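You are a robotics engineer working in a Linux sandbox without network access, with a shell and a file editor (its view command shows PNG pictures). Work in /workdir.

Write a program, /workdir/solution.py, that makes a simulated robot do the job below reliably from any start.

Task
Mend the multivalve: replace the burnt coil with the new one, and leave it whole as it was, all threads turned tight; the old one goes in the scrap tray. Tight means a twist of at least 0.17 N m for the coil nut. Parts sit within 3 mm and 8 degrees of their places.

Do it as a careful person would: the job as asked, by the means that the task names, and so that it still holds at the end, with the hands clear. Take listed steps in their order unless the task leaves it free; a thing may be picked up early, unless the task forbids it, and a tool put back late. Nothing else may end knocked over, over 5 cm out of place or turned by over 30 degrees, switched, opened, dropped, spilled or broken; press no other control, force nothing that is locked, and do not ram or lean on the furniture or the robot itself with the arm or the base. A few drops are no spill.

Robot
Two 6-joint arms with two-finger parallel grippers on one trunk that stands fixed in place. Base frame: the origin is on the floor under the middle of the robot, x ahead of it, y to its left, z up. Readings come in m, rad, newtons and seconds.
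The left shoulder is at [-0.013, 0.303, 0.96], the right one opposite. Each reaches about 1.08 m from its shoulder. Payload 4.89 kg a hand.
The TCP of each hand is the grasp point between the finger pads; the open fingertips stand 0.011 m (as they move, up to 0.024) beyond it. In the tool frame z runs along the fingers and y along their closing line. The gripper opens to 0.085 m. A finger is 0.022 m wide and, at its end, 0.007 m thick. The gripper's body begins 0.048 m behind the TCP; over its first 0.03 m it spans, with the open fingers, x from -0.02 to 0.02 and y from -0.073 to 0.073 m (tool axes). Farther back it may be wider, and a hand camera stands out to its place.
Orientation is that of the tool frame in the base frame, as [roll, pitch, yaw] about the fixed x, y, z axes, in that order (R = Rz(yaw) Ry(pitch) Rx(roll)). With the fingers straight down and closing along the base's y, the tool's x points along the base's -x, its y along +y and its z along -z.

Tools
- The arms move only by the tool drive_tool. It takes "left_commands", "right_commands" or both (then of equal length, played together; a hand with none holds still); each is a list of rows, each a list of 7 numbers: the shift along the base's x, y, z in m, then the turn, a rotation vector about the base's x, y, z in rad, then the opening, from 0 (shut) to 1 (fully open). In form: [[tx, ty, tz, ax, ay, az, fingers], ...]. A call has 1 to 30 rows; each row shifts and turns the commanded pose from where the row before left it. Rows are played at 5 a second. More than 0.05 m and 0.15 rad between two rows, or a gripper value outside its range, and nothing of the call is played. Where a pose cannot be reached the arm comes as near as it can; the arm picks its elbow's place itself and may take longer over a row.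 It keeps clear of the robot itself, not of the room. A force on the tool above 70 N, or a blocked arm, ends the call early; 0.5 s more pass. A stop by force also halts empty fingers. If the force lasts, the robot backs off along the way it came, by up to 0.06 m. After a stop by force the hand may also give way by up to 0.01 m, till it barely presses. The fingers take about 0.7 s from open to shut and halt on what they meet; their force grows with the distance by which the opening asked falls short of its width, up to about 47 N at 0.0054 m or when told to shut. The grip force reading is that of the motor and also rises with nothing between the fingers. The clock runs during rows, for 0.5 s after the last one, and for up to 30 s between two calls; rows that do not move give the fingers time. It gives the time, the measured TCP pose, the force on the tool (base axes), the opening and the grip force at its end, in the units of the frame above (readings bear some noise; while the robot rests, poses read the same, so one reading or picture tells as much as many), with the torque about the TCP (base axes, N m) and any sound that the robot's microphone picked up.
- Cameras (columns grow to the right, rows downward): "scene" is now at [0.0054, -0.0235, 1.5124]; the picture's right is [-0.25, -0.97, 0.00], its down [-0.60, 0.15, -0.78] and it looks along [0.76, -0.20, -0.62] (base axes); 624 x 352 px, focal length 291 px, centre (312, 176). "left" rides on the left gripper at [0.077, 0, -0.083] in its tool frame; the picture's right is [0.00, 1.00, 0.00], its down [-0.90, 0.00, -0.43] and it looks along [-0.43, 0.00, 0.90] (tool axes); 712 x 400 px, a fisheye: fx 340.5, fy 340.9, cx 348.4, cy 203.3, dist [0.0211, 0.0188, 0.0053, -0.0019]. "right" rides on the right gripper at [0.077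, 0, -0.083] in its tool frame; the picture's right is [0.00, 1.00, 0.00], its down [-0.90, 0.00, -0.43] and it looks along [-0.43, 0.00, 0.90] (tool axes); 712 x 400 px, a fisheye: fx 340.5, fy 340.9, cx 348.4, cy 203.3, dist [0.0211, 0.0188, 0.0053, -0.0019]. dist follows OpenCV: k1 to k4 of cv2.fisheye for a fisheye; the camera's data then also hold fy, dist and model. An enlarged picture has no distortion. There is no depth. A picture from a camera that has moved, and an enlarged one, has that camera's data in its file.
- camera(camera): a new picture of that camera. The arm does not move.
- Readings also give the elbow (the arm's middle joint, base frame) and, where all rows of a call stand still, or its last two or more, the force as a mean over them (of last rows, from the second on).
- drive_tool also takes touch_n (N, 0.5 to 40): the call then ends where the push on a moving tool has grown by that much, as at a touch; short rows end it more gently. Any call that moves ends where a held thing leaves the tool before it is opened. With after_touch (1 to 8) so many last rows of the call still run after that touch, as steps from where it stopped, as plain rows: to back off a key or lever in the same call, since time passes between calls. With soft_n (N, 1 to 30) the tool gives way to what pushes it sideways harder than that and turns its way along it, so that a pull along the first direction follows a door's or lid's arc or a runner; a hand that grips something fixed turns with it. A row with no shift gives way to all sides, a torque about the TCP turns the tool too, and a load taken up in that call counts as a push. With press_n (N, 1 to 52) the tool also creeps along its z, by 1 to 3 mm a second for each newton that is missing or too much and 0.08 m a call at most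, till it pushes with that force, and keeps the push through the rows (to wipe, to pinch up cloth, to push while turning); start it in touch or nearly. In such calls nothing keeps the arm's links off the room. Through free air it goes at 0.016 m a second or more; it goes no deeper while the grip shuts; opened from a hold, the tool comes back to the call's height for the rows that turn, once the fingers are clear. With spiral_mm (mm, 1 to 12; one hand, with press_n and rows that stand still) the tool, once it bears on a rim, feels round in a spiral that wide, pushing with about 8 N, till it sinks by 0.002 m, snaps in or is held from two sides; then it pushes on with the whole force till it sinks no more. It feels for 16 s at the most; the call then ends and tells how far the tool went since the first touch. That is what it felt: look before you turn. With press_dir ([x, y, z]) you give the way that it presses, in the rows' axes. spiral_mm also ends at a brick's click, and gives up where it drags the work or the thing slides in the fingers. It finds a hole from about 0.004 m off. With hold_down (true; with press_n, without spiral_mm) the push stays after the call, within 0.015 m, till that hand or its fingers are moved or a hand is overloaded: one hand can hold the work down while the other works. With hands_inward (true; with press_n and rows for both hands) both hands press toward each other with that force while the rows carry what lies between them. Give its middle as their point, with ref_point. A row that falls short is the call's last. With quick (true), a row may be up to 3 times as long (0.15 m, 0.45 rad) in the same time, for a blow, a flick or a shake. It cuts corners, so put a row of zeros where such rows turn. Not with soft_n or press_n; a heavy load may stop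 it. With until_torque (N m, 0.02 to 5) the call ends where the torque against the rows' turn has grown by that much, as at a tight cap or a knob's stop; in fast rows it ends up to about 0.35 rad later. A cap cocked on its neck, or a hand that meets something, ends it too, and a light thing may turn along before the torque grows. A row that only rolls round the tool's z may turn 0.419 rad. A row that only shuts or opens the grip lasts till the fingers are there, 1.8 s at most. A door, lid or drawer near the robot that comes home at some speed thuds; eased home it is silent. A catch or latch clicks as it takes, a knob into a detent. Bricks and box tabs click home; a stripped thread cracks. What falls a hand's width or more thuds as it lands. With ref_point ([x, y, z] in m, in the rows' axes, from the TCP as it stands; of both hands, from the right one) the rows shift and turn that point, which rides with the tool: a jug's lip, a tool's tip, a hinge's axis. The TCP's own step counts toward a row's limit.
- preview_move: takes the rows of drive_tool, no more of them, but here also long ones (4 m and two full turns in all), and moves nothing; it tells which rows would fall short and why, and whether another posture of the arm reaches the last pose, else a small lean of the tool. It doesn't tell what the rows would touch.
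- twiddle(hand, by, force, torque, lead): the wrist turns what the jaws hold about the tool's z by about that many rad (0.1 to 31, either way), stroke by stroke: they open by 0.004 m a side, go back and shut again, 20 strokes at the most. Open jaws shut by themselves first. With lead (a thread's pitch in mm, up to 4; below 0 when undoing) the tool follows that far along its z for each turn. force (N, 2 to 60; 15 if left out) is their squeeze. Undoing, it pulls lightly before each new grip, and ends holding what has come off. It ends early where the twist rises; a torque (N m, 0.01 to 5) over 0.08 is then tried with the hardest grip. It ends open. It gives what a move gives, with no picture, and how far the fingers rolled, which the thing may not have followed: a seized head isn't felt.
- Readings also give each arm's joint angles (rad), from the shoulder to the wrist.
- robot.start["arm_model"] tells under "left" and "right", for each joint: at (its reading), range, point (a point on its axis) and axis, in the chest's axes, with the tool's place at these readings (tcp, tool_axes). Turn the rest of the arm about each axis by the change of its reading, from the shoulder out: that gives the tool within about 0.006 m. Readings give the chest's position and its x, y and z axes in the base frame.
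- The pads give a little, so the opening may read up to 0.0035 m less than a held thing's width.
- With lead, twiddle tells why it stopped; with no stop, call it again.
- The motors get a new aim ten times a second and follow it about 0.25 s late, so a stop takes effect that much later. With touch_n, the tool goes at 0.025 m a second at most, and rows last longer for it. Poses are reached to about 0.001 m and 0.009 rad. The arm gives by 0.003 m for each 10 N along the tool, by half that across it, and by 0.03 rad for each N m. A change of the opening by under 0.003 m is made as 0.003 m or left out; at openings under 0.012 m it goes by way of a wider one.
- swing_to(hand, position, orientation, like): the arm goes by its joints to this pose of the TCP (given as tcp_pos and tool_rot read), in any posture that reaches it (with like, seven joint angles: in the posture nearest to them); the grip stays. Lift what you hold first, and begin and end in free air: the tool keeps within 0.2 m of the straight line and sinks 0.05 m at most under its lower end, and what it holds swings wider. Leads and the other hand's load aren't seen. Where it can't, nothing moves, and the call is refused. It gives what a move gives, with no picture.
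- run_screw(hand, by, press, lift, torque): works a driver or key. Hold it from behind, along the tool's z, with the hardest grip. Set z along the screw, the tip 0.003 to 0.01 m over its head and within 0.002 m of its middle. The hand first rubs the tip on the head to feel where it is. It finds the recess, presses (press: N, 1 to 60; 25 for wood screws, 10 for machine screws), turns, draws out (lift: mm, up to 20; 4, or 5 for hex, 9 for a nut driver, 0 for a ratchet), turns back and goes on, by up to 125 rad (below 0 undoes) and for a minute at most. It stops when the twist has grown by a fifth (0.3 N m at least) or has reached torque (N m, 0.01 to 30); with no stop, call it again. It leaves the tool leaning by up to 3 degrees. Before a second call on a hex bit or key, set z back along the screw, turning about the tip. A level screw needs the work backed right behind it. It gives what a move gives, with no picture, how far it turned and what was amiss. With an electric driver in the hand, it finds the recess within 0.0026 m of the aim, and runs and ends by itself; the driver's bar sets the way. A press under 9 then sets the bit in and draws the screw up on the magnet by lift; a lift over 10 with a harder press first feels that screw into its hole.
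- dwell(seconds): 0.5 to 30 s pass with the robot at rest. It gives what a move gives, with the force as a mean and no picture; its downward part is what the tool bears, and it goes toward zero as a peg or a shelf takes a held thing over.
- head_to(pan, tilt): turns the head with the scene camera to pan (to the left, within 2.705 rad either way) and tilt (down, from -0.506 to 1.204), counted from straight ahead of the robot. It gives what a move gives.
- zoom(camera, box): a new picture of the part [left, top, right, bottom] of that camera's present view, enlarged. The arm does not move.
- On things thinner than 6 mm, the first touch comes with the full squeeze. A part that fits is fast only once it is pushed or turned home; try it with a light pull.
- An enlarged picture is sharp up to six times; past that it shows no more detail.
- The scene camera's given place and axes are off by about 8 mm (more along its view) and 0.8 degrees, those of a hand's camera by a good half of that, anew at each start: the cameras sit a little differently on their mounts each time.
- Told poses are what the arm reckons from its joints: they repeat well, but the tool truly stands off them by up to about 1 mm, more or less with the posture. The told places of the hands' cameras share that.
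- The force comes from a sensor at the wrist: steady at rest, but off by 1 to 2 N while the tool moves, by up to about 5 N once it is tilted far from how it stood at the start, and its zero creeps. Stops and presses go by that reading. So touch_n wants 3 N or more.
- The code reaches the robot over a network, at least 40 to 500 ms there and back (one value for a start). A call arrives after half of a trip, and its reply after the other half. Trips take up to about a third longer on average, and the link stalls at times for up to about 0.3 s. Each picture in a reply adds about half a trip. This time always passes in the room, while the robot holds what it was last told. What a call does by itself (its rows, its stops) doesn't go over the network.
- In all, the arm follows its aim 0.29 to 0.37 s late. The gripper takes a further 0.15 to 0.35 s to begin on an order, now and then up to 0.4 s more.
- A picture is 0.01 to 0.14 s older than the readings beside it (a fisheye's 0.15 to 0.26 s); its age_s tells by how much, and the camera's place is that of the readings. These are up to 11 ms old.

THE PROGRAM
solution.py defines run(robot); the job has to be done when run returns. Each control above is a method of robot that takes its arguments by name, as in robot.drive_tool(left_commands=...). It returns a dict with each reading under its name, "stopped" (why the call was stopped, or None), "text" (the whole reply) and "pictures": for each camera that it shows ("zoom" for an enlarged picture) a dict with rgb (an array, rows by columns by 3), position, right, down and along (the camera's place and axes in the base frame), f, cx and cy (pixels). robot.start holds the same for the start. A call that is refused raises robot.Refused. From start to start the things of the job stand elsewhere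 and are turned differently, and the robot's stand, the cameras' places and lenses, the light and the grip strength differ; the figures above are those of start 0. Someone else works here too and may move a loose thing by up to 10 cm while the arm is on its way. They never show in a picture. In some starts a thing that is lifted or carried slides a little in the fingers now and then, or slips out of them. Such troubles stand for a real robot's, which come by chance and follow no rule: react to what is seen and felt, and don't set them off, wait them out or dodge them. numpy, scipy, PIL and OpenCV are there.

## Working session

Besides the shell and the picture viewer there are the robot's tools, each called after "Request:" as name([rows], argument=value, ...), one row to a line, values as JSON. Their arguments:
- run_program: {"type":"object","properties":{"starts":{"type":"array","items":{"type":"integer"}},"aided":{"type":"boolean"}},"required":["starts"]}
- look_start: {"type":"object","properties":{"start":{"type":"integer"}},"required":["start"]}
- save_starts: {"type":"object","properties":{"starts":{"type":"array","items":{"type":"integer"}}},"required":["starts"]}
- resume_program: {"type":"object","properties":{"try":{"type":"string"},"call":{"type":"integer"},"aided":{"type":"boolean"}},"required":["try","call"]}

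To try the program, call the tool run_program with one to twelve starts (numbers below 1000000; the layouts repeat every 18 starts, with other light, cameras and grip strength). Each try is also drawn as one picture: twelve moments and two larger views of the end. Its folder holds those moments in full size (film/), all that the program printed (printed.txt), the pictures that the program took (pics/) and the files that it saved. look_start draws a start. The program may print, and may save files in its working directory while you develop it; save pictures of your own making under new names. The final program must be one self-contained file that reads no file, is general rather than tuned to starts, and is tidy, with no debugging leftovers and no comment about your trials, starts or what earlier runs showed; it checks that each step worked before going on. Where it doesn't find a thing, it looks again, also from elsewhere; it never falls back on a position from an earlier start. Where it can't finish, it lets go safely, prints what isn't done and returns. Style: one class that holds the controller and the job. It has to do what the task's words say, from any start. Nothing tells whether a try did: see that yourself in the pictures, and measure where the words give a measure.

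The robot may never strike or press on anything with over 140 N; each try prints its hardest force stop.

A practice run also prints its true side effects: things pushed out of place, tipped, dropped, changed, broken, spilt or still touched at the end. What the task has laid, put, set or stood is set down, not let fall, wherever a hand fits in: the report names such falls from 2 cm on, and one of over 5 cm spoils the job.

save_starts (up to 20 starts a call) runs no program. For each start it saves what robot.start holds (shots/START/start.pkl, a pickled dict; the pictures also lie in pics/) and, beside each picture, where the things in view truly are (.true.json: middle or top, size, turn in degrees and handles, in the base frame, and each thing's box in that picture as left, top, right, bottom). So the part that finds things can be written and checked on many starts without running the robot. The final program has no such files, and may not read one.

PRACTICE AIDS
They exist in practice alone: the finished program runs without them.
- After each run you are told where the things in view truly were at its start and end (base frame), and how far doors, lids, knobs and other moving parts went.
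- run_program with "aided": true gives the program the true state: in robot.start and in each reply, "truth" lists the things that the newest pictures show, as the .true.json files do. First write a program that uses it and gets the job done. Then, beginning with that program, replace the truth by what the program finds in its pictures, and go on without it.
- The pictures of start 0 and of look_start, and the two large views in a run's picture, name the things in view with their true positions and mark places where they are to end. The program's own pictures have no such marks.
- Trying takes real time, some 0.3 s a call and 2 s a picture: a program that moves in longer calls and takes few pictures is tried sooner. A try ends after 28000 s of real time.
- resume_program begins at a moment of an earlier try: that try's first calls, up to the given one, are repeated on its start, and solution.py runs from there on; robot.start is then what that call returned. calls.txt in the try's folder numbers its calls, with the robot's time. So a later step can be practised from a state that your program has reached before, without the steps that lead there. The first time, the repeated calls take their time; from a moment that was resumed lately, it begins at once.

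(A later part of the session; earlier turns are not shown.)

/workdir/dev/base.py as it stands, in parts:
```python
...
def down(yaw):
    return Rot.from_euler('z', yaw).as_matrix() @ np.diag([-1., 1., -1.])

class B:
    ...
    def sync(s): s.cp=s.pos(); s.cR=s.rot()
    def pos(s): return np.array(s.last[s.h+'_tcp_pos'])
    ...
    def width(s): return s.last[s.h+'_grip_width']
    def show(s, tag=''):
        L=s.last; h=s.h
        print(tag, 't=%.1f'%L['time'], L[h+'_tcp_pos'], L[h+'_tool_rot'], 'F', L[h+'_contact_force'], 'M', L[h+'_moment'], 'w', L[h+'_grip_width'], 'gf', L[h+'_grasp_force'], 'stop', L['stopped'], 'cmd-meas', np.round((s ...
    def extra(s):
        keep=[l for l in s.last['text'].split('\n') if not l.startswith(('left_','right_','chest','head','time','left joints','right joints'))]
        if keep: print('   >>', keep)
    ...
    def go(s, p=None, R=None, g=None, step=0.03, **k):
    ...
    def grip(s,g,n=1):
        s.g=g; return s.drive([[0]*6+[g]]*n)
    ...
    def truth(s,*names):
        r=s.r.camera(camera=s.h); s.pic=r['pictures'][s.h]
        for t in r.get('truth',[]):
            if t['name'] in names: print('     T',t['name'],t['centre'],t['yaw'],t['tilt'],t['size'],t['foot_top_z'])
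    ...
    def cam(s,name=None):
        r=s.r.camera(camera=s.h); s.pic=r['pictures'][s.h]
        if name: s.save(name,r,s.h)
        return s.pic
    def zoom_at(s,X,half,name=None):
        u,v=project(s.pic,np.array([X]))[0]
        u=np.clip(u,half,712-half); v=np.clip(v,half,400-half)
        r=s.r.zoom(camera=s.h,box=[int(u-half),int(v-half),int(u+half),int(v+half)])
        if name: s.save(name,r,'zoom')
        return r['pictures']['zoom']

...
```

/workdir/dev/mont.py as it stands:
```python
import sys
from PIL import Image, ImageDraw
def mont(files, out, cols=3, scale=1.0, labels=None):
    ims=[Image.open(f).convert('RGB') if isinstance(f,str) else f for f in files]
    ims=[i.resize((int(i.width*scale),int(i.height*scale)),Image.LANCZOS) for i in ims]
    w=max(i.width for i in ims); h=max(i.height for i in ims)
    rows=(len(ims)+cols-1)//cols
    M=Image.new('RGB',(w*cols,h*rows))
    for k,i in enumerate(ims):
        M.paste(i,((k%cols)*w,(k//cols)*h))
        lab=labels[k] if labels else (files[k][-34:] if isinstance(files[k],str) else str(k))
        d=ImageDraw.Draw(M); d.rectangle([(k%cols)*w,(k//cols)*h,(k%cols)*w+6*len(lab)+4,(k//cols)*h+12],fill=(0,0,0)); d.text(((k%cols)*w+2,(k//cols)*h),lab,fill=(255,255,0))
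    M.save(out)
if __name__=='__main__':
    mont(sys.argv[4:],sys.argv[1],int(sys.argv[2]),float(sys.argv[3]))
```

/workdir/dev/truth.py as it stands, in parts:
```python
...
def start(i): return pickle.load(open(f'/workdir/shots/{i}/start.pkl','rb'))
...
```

Request:
resume_program(try="008_start1", call=181, aided=true)

```text
start 1: the program ran to its end; ended at 457 s after 49 calls; force stops 0; side effects: mv nut is still touched; picture: runs/009_start1/film.png
truly, at the start (base frame, m): coil middle [0.888, 0.186, 0.778], turned -142.0 degrees; sealing collar middle [0.778, 0.364, 0.866], turned -42.0 degrees; coil nut middle [0.778, 0.364, 0.877], turned -141.0 degrees; housing lid middle [0.79, 0.353, 0.865], turned -42.0 degrees; burnt coil middle [0.778, 0.364, 0.846], turned -42.0 degrees; scrap top [0.708, 0.546, 0.767], turned -39.0 degrees; next turn key middle [0.464, 0.561, 0.79], slid to -0.0 (shut 0.0, open 0.003); back turn key middle [0.43, 0.592, 0.79], slid to -0.0 (shut 0.0, open 0.003); turn call box middle [0.451, 0.573, 0.775], turned -42.0 degrees; duster middle [0.607, 0.41, 0.775], its own corners [[0.596, 0.475, 0.766], [0.587, 0.469, 0.772], [0.568, 0.47, 0.773], [0.593, 0.475, 0.784]], 29% lying open
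truly, at the end (base frame, m): coil middle [0.778, 0.365, 0.846], turned -144.0 degrees; sealing collar middle [0.778, 0.365, 0.866], turned -44.0 degrees; coil nut middle [0.778, 0.364, 0.876], turned -175.0 degrees; housing lid middle [0.929, 0.311, 0.809], turned -42.0 degrees; burnt coil middle [0.708, 0.547, 0.782], turned -41.0 degrees; scrap top [0.708, 0.546, 0.767], turned -39.0 degrees; multivalve middle [0.79, 0.353, 0.82], turned -42.0 degrees; duster middle [0.607, 0.41, 0.775], its own corners [[0.596, 0.475, 0.766], [0.587, 0.469, 0.772], [0.568, 0.47, 0.773], [0.593, 0.475, 0.784]], 29% lying open; scrap tray middle [0.708, 0.546, 0.776], turned -39.0 degrees; next turn key middle [0.464, 0.561, 0.79], slid to -0.0 (shut 0.0, open 0.003); turn call box middle [0.451, 0.573, 0.775], turned -42.0 degrees; leaflet middle [1.041, 0.689, 0.896], turned -38.0 degrees; bulb kit box middle [0.569, 0.722, 0.798], turned -37.0 degrees; back turn key middle [0.43, 0.592, 0.79], slid to -0.0 (shut 0.0, open 0.003)
truly, parts that move: next turn key slides from 0 (shut) to 3 (open) mm: -0 at the start, -0 to -0 on the way, -0 at the end; back turn key slides from 0 (shut) to 3 (open) mm: -0 at the start, -0 to -0 on the way, -0 at the end
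, 0.364, 0.8987] [-3.138, 0.0, 3.004] F [0.7, 0.2, -0.3] M [0.02, -0.01, -0.01] w 0.0231 gf 40.2 stop None cmd-meas [-0.1 -0.1  0.1]
turn 0.05 t=438.8 [0.7782, 0.364, 0.8987] [-3.14, 0.0, 2.959] F [-0.3, -0.5, 0.1] M [0.06, -0.14, 0.26] w 0.0231 gf 40.3 stop None cmd-meas [-0.1 -0.1  0.1]
     T coil nut [0.778, 0.364, 0.876] -167.0 0 [0.025, 0.025, 0.012] [0.87, 0.882]
turn 0.05 t=440.4 [0.7782, 0.364, 0.8987] [-3.14, 0.0, 2.913] F [0.6, -0.9, 0.0] M [0.06, 0.03, 0.31] w 0.0231 gf 39.5 stop None cmd-meas [-0.1 -0.1  0.1]
turn 0.05 t=441.9 [0.7782, 0.3639, 0.8986] [-3.14, 0.0, 2.861] F [0.5, -0.3, 0.3] M [0.15, -0.16, 0.38] w 0.0237 gf 40.3 stop None cmd-meas [-0.1  0.   0.1]
turn 0.05 t=443.4 [0.7782, 0.3639, 0.8986] [-3.14, 0.0, 2.815] F [0.8, -0.3, 0.0] M [-0.01, -0.09, 0.57] w 0.0237 gf 39.8 stop None cmd-meas [-0.1  0.   0.1]
turn 0.05 t=445.0 [0.7782, 0.3639, 0.8986] [-3.14, 0.0, 2.764] F [-1.4, -0.8, 1.7] M [0.05, 0.04, 0.34] w 0.0239 gf 39.9 stop None cmd-meas [-0.1  0.   0.1]
     T coil nut [0.778, 0.364, 0.876] -173.0 0 [0.025, 0.025, 0.012] [0.87, 0.882]
turn 0.05 t=446.5 [0.7782, 0.3639, 0.8986] [-3.14, 0.0, 2.711] F [-1.7, -0.6, 0.8] M [0.08, -0.1, 0.25] w 0.0239 gf 40.2 stop None cmd-meas [-0.1  0.   0.1]
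turn 0.05 t=448.1 [0.7782, 0.3639, 0.8986] [-3.139, 0.0, 2.665] F [-1.0, -1.3, 0.7] M [0.24, -0.09, 0.33] w 0.0244 gf 40.1 stop None cmd-meas [-0.1  0.   0.1]
turn 0.05 t=449.6 [0.7782, 0.3639, 0.8985] [-3.141, 0.0, 2.609] F [-0.9, -1.0, 0.7] M [0.16, 0.0, 0.21] w 0.0247 gf 40.3 stop None cmd-meas [-0.1  0.   0.2]
turn 0.05 t=451.1 [0.7781, 0.3639, 0.8985] [-3.142, 0.0, 2.562] F [-0.9, -1.1, 1.3] M [0.16, 0.03, 0.19] w 0.0247 gf 39.9 stop None cmd-meas [0.  0.  0.2]
     T coil nut [0.778, 0.364, 0.876] -175.0 0 [0.025, 0.025, 0.012] [0.87, 0.882]
turn 0.05 t=452.6 [0.7781, 0.3639, 0.8985] [-3.141, 0.0, 2.508] F [-1.0, -0.2, 1.1] M [-0.05, 0.02, 0.21] w 0.0247 gf 40.0 stop None cmd-meas [0.  0.  0.2]
turn 0.05 t=454.2 [0.7781, 0.3639, 0.8985] [3.14, 0.0, 2.461] F [-1.5, -0.6, 0.6] M [0.13, -0.11, 0.16] w 0.0247 gf 40.5 stop None cmd-meas [0.  0.  0.2]
turn 0.05 t=455.7 [0.7781, 0.3639, 0.8984] [3.14, -0.002, 2.406] F [-1.4, -0.5, 1.2] M [0.06, -0.06, 0.11] w 0.0247 gf 40.1 stop None cmd-meas [0.  0.  0.3]
turn 0.05 t=457.2 [0.7781, 0.3639, 0.8984] [3.14, -0.002, 2.356] F [-0.8, -0.5, 1.1] M [0.1, -0.03, 0.06] w 0.0247 gf 39.6 stop None cmd-meas [0.  0.  0.2]
     T coil nut [0.778, 0.364, 0.876] -175.0 0 [0.025, 0.025, 0.012] [0.87, 0.882]
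```

```bash
cd /workdir; cd runs/009_start1/; cat printed.txt | head -40; tail -3 calls.txt
```

```text
turn -2.60 t=386.0 [0.7783, 0.3636, 0.8988] [3.137, 0.002, -0.414] F [0.6, -0.1, -0.3] M [0.01, 0.07, -0.02] w 0.0359 gf 0.1 stop None cmd-meas [-0.2  0.   0. ]
 t=387.3 [0.7784, 0.3638, 0.8989] [3.137, 0.002, -0.414] F [0.5, 0.4, 0.3] M [0.06, 0.0, -0.02] w 0.0247 gf 39.7 stop None cmd-meas [-0.3 -0.2 -0.1]
turn 1.30 t=389.4 [0.7782, 0.3635, 0.8986] [3.138, 0.003, -1.712] F [0.0, -0.1, -0.1] M [0.0, 0.0, 0.0] w 0.0247 gf 40.1 stop None cmd-meas [-0.1  0.1 -0.1]
turn 1.30 t=391.5 [0.7778, 0.3636, 0.8984] [3.136, 0.007, -3.012] F [-0.6, 0.6, -0.1] M [-0.07, -0.12, 0.01] w 0.0247 gf 39.7 stop None cmd-meas [ 0.3  0.  -0.1]
turn 1.30 t=393.6 [0.7779, 0.3639, 0.8981] [3.133, 0.004, 1.974] F [-0.2, -0.9, 0.2] M [0.17, -0.11, -0.01] w 0.0247 gf 39.8 stop None cmd-meas [ 0.2 -0.3 -0.1]
turn 1.30 t=396.6 [0.7786, 0.364, 0.8979] [3.136, 0.005, 0.674] F [-0.2, -0.5, -1.3] M [0.03, -0.08, -0.05] w 0.0247 gf 40.0 stop None cmd-meas [-0.5 -0.4 -0.1]
     T coil nut [0.778, 0.364, 0.877] 171.0 0 [0.025, 0.025, 0.012] [0.871, 0.883]
open t=398.9 [0.7783, 0.364, 0.8991] [3.136, 0.005, 0.674] F [-0.1, -0.3, 0.1] M [0.05, -0.04, -0.01] w 0.0356 gf 0.1 stop None cmd-meas [-0.2 -0.4 -1.3]
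turn -5.20 t=402.2 [0.7783, 0.364, 0.8991] [3.138, 0.002, -0.41] F [-0.4, -0.1, -0.5] M [0.03, -0.08, -0.01] w 0.0356 gf 0.0 stop None cmd-meas [-0.2 -0.4 -1.3]
shut t=403.8 [0.7783, 0.3638, 0.8991] [3.137, 0.002, -0.41] F [0.0, -1.1, -0.1] M [0.05, 0.03, -0.02] w 0.0239 gf 39.1 stop None cmd-meas [-0.2 -0.2 -1.3]
turn 1.30 t=405.9 [0.7782, 0.3636, 0.8989] [3.138, 0.004, -1.716] F [0.6, 0.0, -0.3] M [-0.03, 0.1, 0.02] w 0.0231 gf 39.6 stop None cmd-meas [-0.1  0.  -1.4]
turn 1.30 t=408.0 [0.7779, 0.3636, 0.8987] [3.136, 0.007, -3.01] F [0.1, -0.6, -0.3] M [0.11, -0.01, 0.0] w 0.0231 gf 39.6 stop None cmd-meas [ 0.2  0.  -1.5]
turn 1.30 t=410.1 [0.778, 0.3641, 0.8983] [3.133, 0.005, 1.974] F [-0.1, 0.1, -0.2] M [0.03, -0.06, 0.0] w 0.0231 gf 40.1 stop None cmd-meas [ 0.1 -0.5 -1.3]
turn 1.30 t=413.1 [0.7783, 0.3641, 0.898] [3.136, 0.002, 0.672] F [-0.7, 0.2, -2.4] M [-0.05, -0.14, -0.04] w 0.0231 gf 40.1 stop None cmd-meas [-0.2 -0.5 -1.3]
     T coil nut [0.778, 0.364, 0.876] -120.0 0 [0.025, 0.025, 0.012] [0.87, 0.882]
open t=415.6 [0.778, 0.3641, 0.8989] [3.136, 0.002, 0.672] F [0.0, -0.5, -0.8] M [0.07, -0.03, -0.03] w 0.0359 gf 0.0 stop None cmd-meas [ 0.1 -0.5 -2.2]
turn -5.20 t=418.9 [0.778, 0.3641, 0.8989] [3.137, 0.005, -0.412] F [-0.8, 0.2, 0.3] M [-0.03, -0.14, -0.01] w 0.0364 gf 0.1 stop None cmd-meas [ 0.1 -0.5 -2.2]
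shut t=420.2 [0.778, 0.3641, 0.899] [3.137, 0.005, -0.41] F [-0.9, 0.4, 0.7] M [-0.08, -0.15, 0.0] w 0.0247 gf 40.2 stop None cmd-meas [ 0.1 -0.5 -2.3]
turn 1.30 t=421.9 [0.7781, 0.3639, 0.8988] [3.138, 0.007, -1.185] F [-0.6, -0.8, -0.2] M [0.1, -0.13, -0.14] w 0.0244 gf 40.1 stop stopped in row 6 (left hand): the torque grew by the amount asked; the commanded pose is now the measured one cmd-meas [0. 0. 0.]
   >> ['stopped in row 6 (left hand): the torque grew by the amount asked; the commanded pose is now the measured one']
     T coil nut [0.778, 0.364, 0.876] -167.0 0 [0.025, 0.025, 0.012] [0.87, 0.882]
still t=423.3 [0.7781, 0.364, 0.8988] [3.138, 0.006, -1.175] F [-0.1, -1.2, -0.2] M [0.1, 0.11, 0.01] w 0.0244 gf 39.9 stop None cmd-meas [ 0.  -0.1  0. ]
open still t=426.0 [0.7781, 0.364, 0.8988] [3.138, 0.006, -1.175] F [-0.1, -1.0, -0.6] M [0.16, -0.07, -0.03] w 0.0356 gf 0.1 stop None cmd-meas [ 0.  -0.1  0. ]
     T coil nut [0.778, 0.364, 0.876] -167.0 0 [0.025, 0.025, 0.012] [0.87, 0.882]
shut t=432.8 [0.7781, 0.3639, 0.8987] [3.136, 0.002, -3.133] F [0.2, -1.4, -0.2] M [0.3, 0.01, -0.17] w 0.0244 gf 40.1 stop None cmd-meas [0.  0.  0.1]
turn 0.05 t=434.3 [0.7782, 0.3639, 0.8987] [3.14, -0.005, 3.101] F [-1.0, -0.2, 0.0] M [0.15, -0.06, -0.03] w 0.0239 gf 39.6 stop None cmd-meas [-0.1  0.   0.1]
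turn 0.05 t=435.8 [0.7782, 0.3639, 0.8987] [3.14, -0.005, 3.051] F [0.2, -0.7, -0.4] M [-0.01, -0.08, -0.23] w 0.0237 gf 39.9 stop None cmd-meas [-0.1  0.   0.1]
turn 0.05 t=437.3 [0.7782, 0.364, 0.8987] [-3.138, 0.0, 3.004] F [0.7, 0.2, -0.3] M [0.02, -0.01, -0.01] w 0.0231 gf 40.2 stop None cmd-meas [-0.1 -0.1  0.1]
turn 0.05 t=438.8 [0.7782, 0.364, 0.8987] [-3.14, 0.0, 2.959] F [-0.3, -0.5, 0.1] M [0.06, -0.14, 0.26] w 0.0231 gf 40.3 stop None cmd-meas [-0.1 -0.1  0.1]
     T coil nut [0.778, 0.364, 0.876] -167.0 0 [0.025, 0.025, 0.012] [0.87, 0.882]
turn 0.05 t=440.4 [0.7782, 0.364, 0.8987] [-3.14, 0.0, 2.913] F [0.6, -0.9, 0.0] M [0.06, 0.03, 0.31] w 0.0231 gf 39.5 stop None cmd-meas [-0.1 -0.1  0.1]
turn 0.05 t=441.9 [0.7782, 0.3639, 0.8986] [-3.14, 0.0, 2.861] F [0.5, -0.3, 0.3] M [0.15, -0.16, 0.38] w 0.0237 gf 40.3 stop None cmd-meas [-0.1  0.   0.1]
turn 0.05 t=443.4 [0.7782, 0.3639, 0.8986] [-3.14, 0.0, 2.815] F [0.8, -0.3, 0.0] M [-0.01, -0.09, 0.57] w 0.0237 gf 39.8 stop None cmd-meas [-0.1  0.   0.1]
turn 0.05 t=445.0 [0.7782, 0.3639, 0.8986] [-3.14, 0.0, 2.764] F [-1.4, -0.8, 1.7] M [0.05, 0.04, 0.34] w 0.0239 gf 39.9 stop None cmd-meas [-0.1  0.   0.1]
     T coil nut [0.778, 0.364, 0.876] -173.0 0 [0.025, 0.025, 0.012] [0.87, 0.882]
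turn 0.05 t=446.5 [0.7782, 0.3639, 0.8986] [-3.14, 0.0, 2.711] F [-1.7, -0.6, 0.8] M [0.08, -0.1, 0.25] w 0.0239 gf 40.2 stop None cmd-meas [-0.1  0.   0.1]
turn 0.05 t=448.1 [0.7782, 0.3639, 0.8986] [-3.139, 0.0, 2.665] F [-1.0, -1.3, 0.7] M [0.24, -0.09, 0.33] w 0.0244 gf 40.1 stop None cmd-meas [-0.1  0.   0.1]
turn 0.05 t=449.6 [0.7782, 0.3639, 0.8985] [-3.141, 0.0, 2.609] F [-0.9, -1.0, 0.7] M [0.16, 0.0, 0.21] w 0.0247 gf 40.3 stop None cmd-meas [-0.1  0.   0.2]
turn 0.05 t=451.1 [0.7781, 0.3639, 0.8985] [-3.142, 0.0, 2.562] F [-0.9, -1.1, 1.3] M [0.16, 0.03, 0.19] w 0.0247 gf 39.9 stop None cmd-meas [0.  0.  0.2]
     T coil nut [0.778, 0.364, 0.876] -175.0 0 [0.025, 0.025, 0.012] [0.87, 0.882]
228 455.7 s drive_tool
229 457.2 s drive_tool
230 457.2 s camera
```

```bash
cd /workdir; ls runs; cat > dev/e8.py <<'EOF'
def run(robot):
    T={t['name']:t for t in robot.start['truth']}
    lid=np.array(T['housing lid']['centre']); h='left' if lid[1]>0 else 'right'; b=B(robot,h); b.g=1
    a=np.radians(T['housing lid']['yaw']); ex=np.array([np.cos(a),np.sin(a),0]); ey=np.array([-np.sin(a),np.cos(a),0])
    table=lid[2]-0.102
    top=lid+[0,0,0.04]
    # fingertip length against opening
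    p=lid-0.14*ey-0.03*ex
    b.go([p[0],p[1],1.0],down(0))
    for g in (1,0.8,0.6,0.45,0.35,0.2):
        b.go([p[0],p[1],table+0.032],g=g); b.grip(g,3)
        b.go([p[0],p[1],table+0.005],step=0.001,touch_n=4); b.show('tip %.2f'%g); print('   tip',b.width(),round(b.pos()[2]-table,4))
        b.go([p[0],p[1],table+0.035])
    b.go([p[0],p[1],table+0.1],g=0.5)
    robot.zoom(camera='scene',box=[250,80,430,260])
    b.go([p[0],p[1],table+0.1],down(np.pi/2)); robot.zoom(camera='scene',box=[250,80,430,260])
    b.go([p[0],p[1],1.0],down(0))
    b.go(top+[0,0,0.05],down(0),g=0.5); b.show('above')
    b.go(top+[0,0,0.02]); b.go(top,step=0.001,touch_n=4); b.show('lid top'); print('   lidtop',b.width(),round(b.pos()[2]-table,4))
    b.go(b.cp+[0,0,0.003]); b.grip(0); b.show(); home=b.pos()
    b.go(home+[0,0,0.02],step=0.001); b.show('up'); b.extra()
    for off in (0,0.0015,0.003):
        b.go(home+[off,0,0.02]); b.show('off %.4f'%off)
        b.go(home+[off,0,-0.003],step=0.001,touch_n=5); b.show('touch'); b.extra()
        for i in range(8):
            b.go(b.cp-[0,0,0.002],step=0.001); b.show('push'); b.extra()
            if b.last[h+'_contact_force'][2]>40: break
        b.truth('housing lid')
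        b.sync()
        b.go(b.cp+[0,0,0.04],step=0.002); b.show('up'); b.extra(); b.sync()
EOF
cat dev/base.py dev/e8.py > solution.py
```

```text
002_start0
003_start1
004_start1
005_start1
006_start1
007_start1
008_start1
009_start1
```

Request:
run_program(starts=[1], aided=true)

```text
start 1: the program ran to its end; ended at 134 s after 72 calls; force stops 0; side effects: mv lid is still touched; picture: runs/010_start1/film.png
truly, at the start (base frame, m): coil middle [0.888, 0.186, 0.778], turned -142.0 degrees; sealing collar middle [0.778, 0.364, 0.866], turned -42.0 degrees; coil nut middle [0.778, 0.364, 0.877], turned -141.0 degrees; housing lid middle [0.79, 0.353, 0.865], turned -42.0 degrees; burnt coil middle [0.778, 0.364, 0.846], turned -42.0 degrees; scrap top [0.708, 0.546, 0.767], turned -39.0 degrees; next turn key middle [0.464, 0.561, 0.79], slid to -0.0 (shut 0.0, open 0.003); back turn key middle [0.43, 0.592, 0.79], slid to -0.0 (shut 0.0, open 0.003); turn call box middle [0.451, 0.573, 0.775], turned -42.0 degrees; duster middle [0.607, 0.41, 0.775], its own corners [[0.596, 0.475, 0.766], [0.587, 0.469, 0.772], [0.568, 0.47, 0.773], [0.593, 0.475, 0.784]], 29% lying open
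truly, at the end (base frame, m): coil middle [0.888, 0.186, 0.778], turned -142.0 degrees; sealing collar middle [0.778, 0.364, 0.866], turned -42.0 degrees; coil nut middle [0.778, 0.364, 0.877], turned -141.0 degrees; housing lid middle [0.793, 0.353, 0.891], turned -41.0 degrees; burnt coil middle [0.778, 0.364, 0.846], turned -42.0 degrees; scrap top [0.708, 0.546, 0.767], turned -39.0 degrees; multivalve middle [0.79, 0.353, 0.82], turned -42.0 degrees; duster middle [0.607, 0.41, 0.775], its own corners [[0.596, 0.475, 0.766], [0.587, 0.469, 0.772], [0.568, 0.47, 0.773], [0.593, 0.475, 0.784]], 29% lying open; scrap tray middle [0.708, 0.546, 0.776], turned -39.0 degrees; next turn key middle [0.464, 0.561, 0.79], slid to -0.0 (shut 0.0, open 0.003); leaflet middle [1.041, 0.689, 0.896], turned -38.0 degrees; quotation sheet middle [1.158, 0.135, 0.996], its own corners [[1.098, 0.306, 0.995], [0.976, 0.135, 0.996], [1.218, -0.037, 0.996], [1.34, 0.134, 0.996]], 100% lying open; turn call box middle [0.451, 0.573, 0.775], turned -42.0 degrees
truly, parts that move: next turn key slides from 0 (shut) to 3 (open) mm: -0 at the start, -0 to -0 on the way, -0 at the end; back turn key slides from 0 (shut) to 3 (open) mm: -0 at the start, -0 to -0 on the way, -0 at the end
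2] M [0.02, 0.03, -0.02] w 0.0299 gf 39.6 stop None cmd-meas [  2.5  -0.1 -13.8]
     T housing lid [0.79, 0.353, 0.865] -41.0 0 [0.116, 0.116, 0.08] [0.825, 0.906]
up t=112.6 [0.7914, 0.3526, 0.9391] [-3.142, 0.001, 3.14] F [-1.1, -0.4, -1.7] M [0.05, -0.16, -0.04] w 0.0299 gf 40.2 stop None cmd-meas [-1.9 -0.2 15.3]
   >> ['heard: pop']
off 0.0030 t=113.5 [0.7927, 0.3529, 0.9349] [-3.142, 0.001, 3.14] F [-0.3, -0.5, -1.2] M [0.06, -0.05, -0.02] w 0.0299 gf 39.3 stop None cmd-meas [-0.2 -0.4 -0.6]
touch t=118.5 [0.7925, 0.3527, 0.9163] [-3.142, 0.001, 3.14] F [0.0, -0.2, 0.7] M [0.02, 0.01, -0.02] w 0.0299 gf 40.0 stop stopped in row 22 (left hand): the force on the tool changed by as much as was asked; the commanded pose now lies on the row's line, as far along as the tool got cmd-meas [0. 0. 0.]
   >> ["stopped in row 22 (left hand): the force on the tool changed by as much as was asked; the commanded pose now lies on the row's line, as far along as the tool got"]
push t=119.8 [0.7923, 0.3527, 0.9162] [-3.141, 0.005, 3.14] F [-0.6, -0.2, 3.8] M [0.02, -0.02, -0.01] w 0.0299 gf 39.9 stop None cmd-meas [ 0.2  0.  -1.9]
push t=121.1 [0.7922, 0.3526, 0.916] [-3.141, 0.007, 3.14] F [-1.7, -0.2, 7.5] M [0.04, -0.07, -0.02] w 0.0299 gf 39.9 stop None cmd-meas [ 0.3  0.1 -3.7]
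push t=122.4 [0.7918, 0.3522, 0.9158] [3.14, 0.009, 3.14] F [-3.4, 0.3, 11.0] M [-0.02, -0.08, -0.02] w 0.0299 gf 40.0 stop None cmd-meas [ 0.7  0.5 -5.5]
push t=123.7 [0.7916, 0.3521, 0.9153] [3.14, 0.007, 3.14] F [-3.8, 0.2, 12.9] M [0.08, -0.03, -0.01] w 0.0299 gf 39.5 stop None cmd-meas [ 0.9  0.6 -7. ]
push t=125.0 [0.7916, 0.3521, 0.9151] [3.138, 0.005, 3.14] F [-7.8, 1.1, 18.2] M [0.05, 0.09, 0.0] w 0.0299 gf 39.9 stop None cmd-meas [ 0.9  0.6 -8.8]
push t=126.5 [0.7915, 0.3521, 0.915] [3.139, 0.005, -3.142] F [-8.3, 1.2, 22.0] M [0.03, 0.16, 0.01] w 0.0299 gf 40.0 stop None cmd-meas [  1.    0.6 -10.7]
push t=127.8 [0.79, 0.3525, 0.9141] [3.14, 0.002, 3.14] F [-12.5, 1.3, 24.5] M [-0.01, 0.22, -0.01] w 0.0299 gf 39.4 stop None cmd-meas [  2.5   0.2 -11.8]
   >> ['heard: snap']
push t=129.1 [0.79, 0.3525, 0.9141] [3.14, 0.002, 3.14] F [-12.8, 0.6, 28.4] M [0.03, 0.26, 0.0] w 0.0299 gf 39.8 stop None cmd-meas [  2.5   0.2 -13.8]
     T housing lid [0.79, 0.353, 0.865] -41.0 0 [0.116, 0.116, 0.08] [0.825, 0.906]
up t=134.1 [0.7926, 0.352, 0.9393] [3.141, 0.002, 3.14] F [-0.3, -0.5, -1.8] M [0.07, -0.03, -0.03] w 0.0299 gf 40.0 stop None cmd-meas [-2.6  0.5 14.8]
   >> ['heard: pop']
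```

```bash
cd /workdir; d=$(ls -d runs/* | tail -1); cut -c1-210 $d/printed.txt | grep -v ">> \[.stopped"; cd $d/pics; python3 /workdir/dev/mont.py /workdir/dev/a.png 2 1 $(ls *_zoom.png )
```

```text
tip 1.00 t=11.4 [0.6741, 0.2685, 0.7747] [-3.142, 0.002, 3.14] F [0.6, -0.5, 1.3] M [0.11, 0.06, -0.02] w 0.0853 gf 0.2 stop stopped in row 24 (left hand): the force on the tool changed by as much as was asked;
   tip 0.0853 0.0117
tip 0.80 t=19.1 [0.6738, 0.2695, 0.7806] [-3.142, 0.002, 3.14] F [-0.4, -0.3, 1.2] M [0.04, -0.06, 0.02] w 0.0684 gf 0.0 stop stopped in row 17 (left hand): the force on the tool changed by as much as was asked
   tip 0.0684 0.0176
tip 0.60 t=26.2 [0.6741, 0.2689, 0.7844] [-3.142, 0.004, 3.14] F [0.1, -0.4, 0.3] M [0.05, 0.01, -0.02] w 0.0512 gf 0.2 stop stopped in row 14 (left hand): the force on the tool changed by as much as was asked;
   tip 0.0512 0.0214
tip 0.45 t=32.9 [0.674, 0.269, 0.7864] [-3.142, 0.004, 3.14] F [0.6, -0.1, 0.0] M [0.02, 0.08, 0.02] w 0.0385 gf 0.0 stop stopped in row 11 (left hand): the force on the tool changed by as much as was asked; th
   tip 0.0385 0.0234
tip 0.35 t=39.5 [0.6741, 0.269, 0.7875] [-3.142, 0.004, 3.14] F [-0.6, -0.4, 1.0] M [0.06, -0.08, 0.01] w 0.0291 gf 0.1 stop stopped in row 11 (left hand): the force on the tool changed by as much as was asked;
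   tip 0.0291 0.0245
tip 0.20 t=45.9 [0.674, 0.269, 0.7883] [-3.142, 0.003, 3.14] F [-0.5, -0.3, 0.4] M [0.04, -0.05, -0.01] w 0.0172 gf 0.0 stop stopped in row 11 (left hand): the force on the tool changed by as much as was asked;
   tip 0.0172 0.0253
above t=56.5 [0.7894, 0.3534, 0.9548] [-3.14, 0.0, 3.14] F [-0.3, -0.6, -0.1] M [0.09, -0.08, 0.0] w 0.0424 gf 0.1 stop None cmd-meas [ 0.6 -0.4  0.2]
lid top t=61.5 [0.7896, 0.3528, 0.9111] [3.141, 0.002, 3.14] F [0.2, -0.7, 1.3] M [0.11, 0.02, 0.02] w 0.0424 gf 0.1 stop stopped in row 17 (left hand): the force on the tool changed by as much as was asked; th
   lidtop 0.0424 0.1481
 t=64.6 [0.7895, 0.3525, 0.9143] [-3.14, 0.002, 3.14] F [0.5, -1.6, -0.4] M [0.04, 0.05, 0.01] w 0.0299 gf 39.3 stop None cmd-meas [ 0.1  0.3 -0.2]
up t=69.5 [0.7895, 0.3528, 0.9347] [3.141, 0.002, 3.14] F [-0.9, -0.4, -2.1] M [0.07, -0.14, -0.02] w 0.0299 gf 39.5 stop None cmd-meas [-0.  -0.3 -0.4]
   >> ['heard: pop']
off 0.0000 t=70.4 [0.7895, 0.3528, 0.9345] [3.141, 0.002, 3.14] F [-0.8, -0.3, -2.4] M [0.07, -0.13, -0.03] w 0.0299 gf 39.9 stop None cmd-meas [ 0.  -0.3 -0.2]
touch t=75.6 [0.7899, 0.3528, 0.9158] [3.141, 0.003, 3.14] F [-0.1, -0.2, 0.6] M [0.02, -0.1, -0.01] w 0.0299 gf 40.0 stop stopped in row 23 (left hand): the force on the tool changed by as much as was asked; t
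push t=76.9 [0.7899, 0.3527, 0.9156] [3.141, 0.005, 3.14] F [0.1, -0.2, 4.4] M [0.02, -0.03, 0.0] w 0.0299 gf 39.6 stop None cmd-meas [ 0.   0.1 -1.8]
push t=78.2 [0.7901, 0.3527, 0.9155] [3.141, 0.005, 3.14] F [-1.0, -0.1, 8.1] M [0.0, -0.04, -0.01] w 0.0299 gf 39.6 stop None cmd-meas [-0.2  0.1 -3.7]
push t=79.5 [0.7902, 0.3526, 0.9155] [3.141, 0.005, 3.14] F [-2.3, -0.3, 12.0] M [0.03, 0.01, -0.01] w 0.0299 gf 39.7 stop None cmd-meas [-0.3  0.2 -5.7]
push t=80.8 [0.7902, 0.3526, 0.9154] [3.141, 0.005, 3.14] F [-2.6, -0.2, 16.1] M [0.0, 0.07, -0.02] w 0.0299 gf 39.5 stop None cmd-meas [-0.3  0.2 -7.6]
push t=82.1 [0.7902, 0.3526, 0.9154] [3.141, 0.005, 3.14] F [-3.3, -0.3, 19.6] M [0.02, 0.12, 0.0] w 0.0299 gf 40.1 stop None cmd-meas [-0.3  0.2 -9.6]
push t=83.4 [0.7903, 0.3525, 0.9153] [3.141, 0.005, 3.14] F [-3.2, -0.2, 23.2] M [0.02, 0.19, 0.0] w 0.0299 gf 39.7 stop None cmd-meas [ -0.4   0.3 -11.5]
push t=84.8 [0.7894, 0.3524, 0.9144] [-3.141, 0.009, 3.14] F [-5.3, -1.4, 26.1] M [-0.03, 0.1, -0.02] w 0.0299 gf 40.0 stop None cmd-meas [  0.5   0.4 -12.6]
   >> ['heard: snap']
push t=86.1 [0.7894, 0.3524, 0.9144] [-3.141, 0.009, 3.14] F [-5.7, 0.2, 29.7] M [-0.02, 0.16, -0.03] w 0.0299 gf 39.5 stop None cmd-meas [  0.5   0.4 -14.6]
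     T housing lid [0.79, 0.353, 0.865] -41.0 0 [0.116, 0.116, 0.08] [0.825, 0.906]
up t=91.1 [0.7891, 0.353, 0.9386] [3.141, 0.002, 3.14] F [-0.4, -0.1, -1.6] M [0.01, -0.07, -0.04] w 0.0299 gf 39.6 stop None cmd-meas [ 0.3 -0.6 15.8]
   >> ['heard: pop']
off 0.0015 t=92.0 [0.7917, 0.352, 0.9346] [3.141, 0.002, 3.14] F [-0.7, -0.5, -1.4] M [0.07, -0.12, -0.01] w 0.0299 gf 39.7 stop None cmd-meas [-0.7  0.5 -0.3]
touch t=97.2 [0.792, 0.3523, 0.9166] [-3.14, 0.004, 3.14] F [-0.4, -0.4, 0.9] M [0.05, -0.11, -0.01] w 0.0299 gf 40.3 stop stopped in row 23 (left hand): the force on the tool changed by as much as was asked; t
push t=98.5 [0.7919, 0.3523, 0.9165] [-3.14, 0.005, 3.14] F [-1.1, 0.1, 3.9] M [0.01, -0.12, -0.01] w 0.0299 gf 40.0 stop None cmd-meas [ 0.1  0.  -1.9]
push t=99.8 [0.7918, 0.3524, 0.9163] [-3.14, 0.007, 3.14] F [-2.3, -0.1, 7.7] M [0.05, -0.19, -0.02] w 0.0299 gf 39.7 stop None cmd-meas [ 0.2 -0.1 -3.7]
push t=101.1 [0.7912, 0.3523, 0.9157] [-3.142, 0.009, 3.14] F [-4.0, -0.1, 11.0] M [0.05, -0.17, -0.01] w 0.0299 gf 39.5 stop None cmd-meas [ 0.8  0.  -5.1]
push t=102.4 [0.7907, 0.3523, 0.9154] [-3.142, 0.007, 3.14] F [-4.1, -0.1, 13.4] M [0.07, -0.09, -0.01] w 0.0299 gf 39.7 stop None cmd-meas [ 1.3  0.  -6.8]
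push t=103.7 [0.7908, 0.3524, 0.9152] [-3.14, 0.005, 3.14] F [-4.7, 0.0, 17.7] M [0.0, -0.06, -0.01] w 0.0299 gf 39.6 stop None cmd-meas [ 1.2 -0.1 -8.6]
push t=105.0 [0.7909, 0.3524, 0.915] [-3.14, 0.004, 3.14] F [-4.6, -0.2, 21.5] M [0.03, 0.1, 0.0] w 0.0299 gf 39.9 stop None cmd-meas [  1.1  -0.1 -10.4]
push t=106.3 [0.7895, 0.3524, 0.9144] [-3.141, 0.007, 3.14] F [-9.7, -0.1, 24.9] M [0.03, -0.04, -0.05] w 0.0299 gf 39.9 stop None cmd-meas [  2.5  -0.1 -11.8]
   >> ['heard: snap']
push t=107.6 [0.7895, 0.3524, 0.9144] [3.141, 0.005, 3.14] F [-10.3, 1.3, 28.2] M [0.02, 0.03, -0.02] w 0.0299 gf 39.6 stop None cmd-meas [  2.5  -0.1 -13.8]
     T housing lid [0.79, 0.353, 0.865] -41.0 0 [0.116, 0.116, 0.08] [0.825, 0.906]
up t=112.6 [0.7914, 0.3526, 0.9391] [-3.142, 0.001, 3.14] F [-1.1, -0.4, -1.7] M [0.05, -0.16, -0.04] w 0.0299 gf 40.2 stop None cmd-meas [-1.9 -0.2 15.3]
   >> ['heard: pop']
off 0.0030 t=113.5 [0.7927, 0.3529, 0.9349] [-3.142, 0.001, 3.14] F [-0.3, -0.5, -1.2] M [0.06, -0.05, -0.02] w 0.0299 gf 39.3 stop None cmd-meas [-0.2 -0.4 -0.6]
touch t=118.5 [0.7925, 0.3527, 0.9163] [-3.142, 0.001, 3.14] F [0.0, -0.2, 0.7] M [0.02, 0.01, -0.02] w 0.0299 gf 40.0 stop stopped in row 22 (left hand): the force on the tool changed by as much as was asked; 
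push t=119.8 [0.7923, 0.3527, 0.9162] [-3.141, 0.005, 3.14] F [-0.6, -0.2, 3.8] M [0.02, -0.02, -0.01] w 0.0299 gf 39.9 stop None cmd-meas [ 0.2  0.  -1.9]
push t=121.1 [0.7922, 0.3526, 0.916] [-3.141, 0.007, 3.14] F [-1.7, -0.2, 7.5] M [0.04, -0.07, -0.02] w 0.0299 gf 39.9 stop None cmd-meas [ 0.3  0.1 -3.7]
push t=122.4 [0.7918, 0.3522, 0.9158] [3.14, 0.009, 3.14] F [-3.4, 0.3, 11.0] M [-0.02, -0.08, -0.02] w 0.0299 gf 40.0 stop None cmd-meas [ 0.7  0.5 -5.5]
push t=123.7 [0.7916, 0.3521, 0.9153] [3.14, 0.007, 3.14] F [-3.8, 0.2, 12.9] M [0.08, -0.03, -0.01] w 0.0299 gf 39.5 stop None cmd-meas [ 0.9  0.6 -7. ]
push t=125.0 [0.7916, 0.3521, 0.9151] [3.138, 0.005, 3.14] F [-7.8, 1.1, 18.2] M [0.05, 0.09, 0.0] w 0.0299 gf 39.9 stop None cmd-meas [ 0.9  0.6 -8.8]
push t=126.5 [0.7915, 0.3521, 0.915] [3.139, 0.005, -3.142] F [-8.3, 1.2, 22.0] M [0.03, 0.16, 0.01] w 0.0299 gf 40.0 stop None cmd-meas [  1.    0.6 -10.7]
push t=127.8 [0.79, 0.3525, 0.9141] [3.14, 0.002, 3.14] F [-12.5, 1.3, 24.5] M [-0.01, 0.22, -0.01] w 0.0299 gf 39.4 stop None cmd-meas [  2.5   0.2 -11.8]
   >> ['heard: snap']
push t=129.1 [0.79, 0.3525, 0.9141] [3.14, 0.002, 3.14] F [-12.8, 0.6, 28.4] M [0.03, 0.26, 0.0] w 0.0299 gf 39.8 stop None cmd-meas [  2.5   0.2 -13.8]
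     T housing lid [0.79, 0.353, 0.865] -41.0 0 [0.116, 0.116, 0.08] [0.825, 0.906]
up t=134.1 [0.7926, 0.352, 0.9393] [3.141, 0.002, 3.14] F [-0.3, -0.5, -1.8] M [0.07, -0.03, -0.03] w 0.0299 gf 40.0 stop None cmd-meas [-2.6  0.5 14.8]
   >> ['heard: pop']
```

View /workdir/dev/a.png

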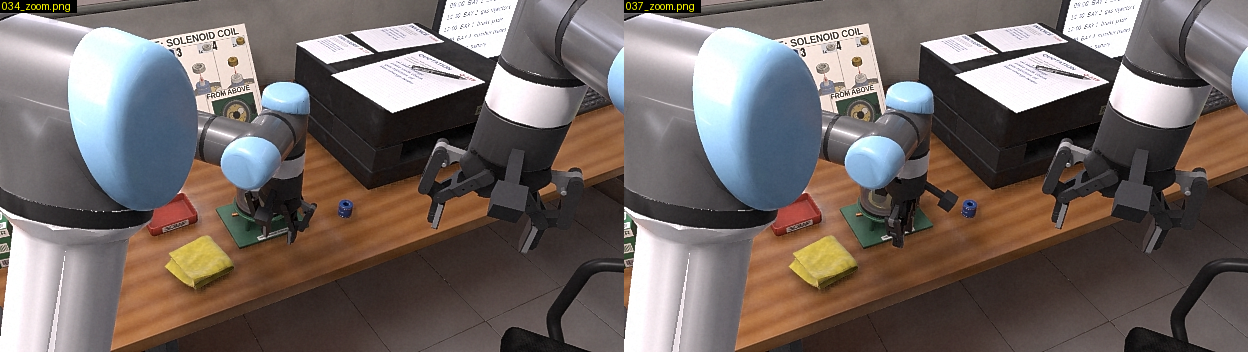

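```bash
cd /workdir; cat > dev/e9.py <<'EOF'
def run(robot):
    T={t['name']:t for t in robot.start['truth']}
    lid=np.array(T['housing lid']['centre']); h='left' if lid[1]>0 else 'right'; b=B(robot,h); b.g=1
    o=B(robot,'right' if h=='left' else 'left'); o.g=1
    sg=1 if h=='left' else -1
    o.go([0.38,-0.42*sg,1.2],step=0.045); o.show('idle'); b.last=o.last
    K=lid+[0,0,0.04]
    u=K-[0.06,0.42*sg,0]; u[2]=0; u/=np.linalg.norm(u); v=np.array([-u[1],u[0],0]); psi=np.arctan2(u[1],u[0])
    up=np.array([0,0,1.])
    views=[(K-0.16*u+0.17*up+0.08*v,0,1),(K-0.13*u+0.17*up-0.10*v,0,1),(K-0.03*u+0.09*up-0.06*v,-0.8,1),(K+0.05*up,-1.7,1),(K+0.05*up,0,0),(K+0.05*up,1.7,1),(K+0.10*up,1.7,0),(K-0.03*u+0.08*up+0.06*v,0,1)]
    mount=None
    for i,(p,a,wide) in enumerate(views):
        b.go(p,down(psi+a),step=0.045); b.grip(1,1); b.show('view%d'%i)
        b.cam('w%d'%i)
        d=np.linalg.norm(K-b.pic['position'])
        b.zoom_at(K-[0,0,0.008],max(60,int(340*0.035/d)),'z%d'%i)
    C=np.array(T['coil']['centre'])
    w=C-[0.06,0.42*sg,0]; w[2]=0; dd=np.linalg.norm(w); w/=dd
    p=C-max(0,dd-0.85)*w; p[2]=lid[2]+0.1
    b.go(p,down(np.arctan2(w[1],w[0])),step=0.045); b.grip(1,1); b.show('coil')
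    b.cam('w8'); b.zoom_at(C,60,'z8')
EOF
cat dev/base.py dev/e9.py > solution.py
```

```text
(no output)
```

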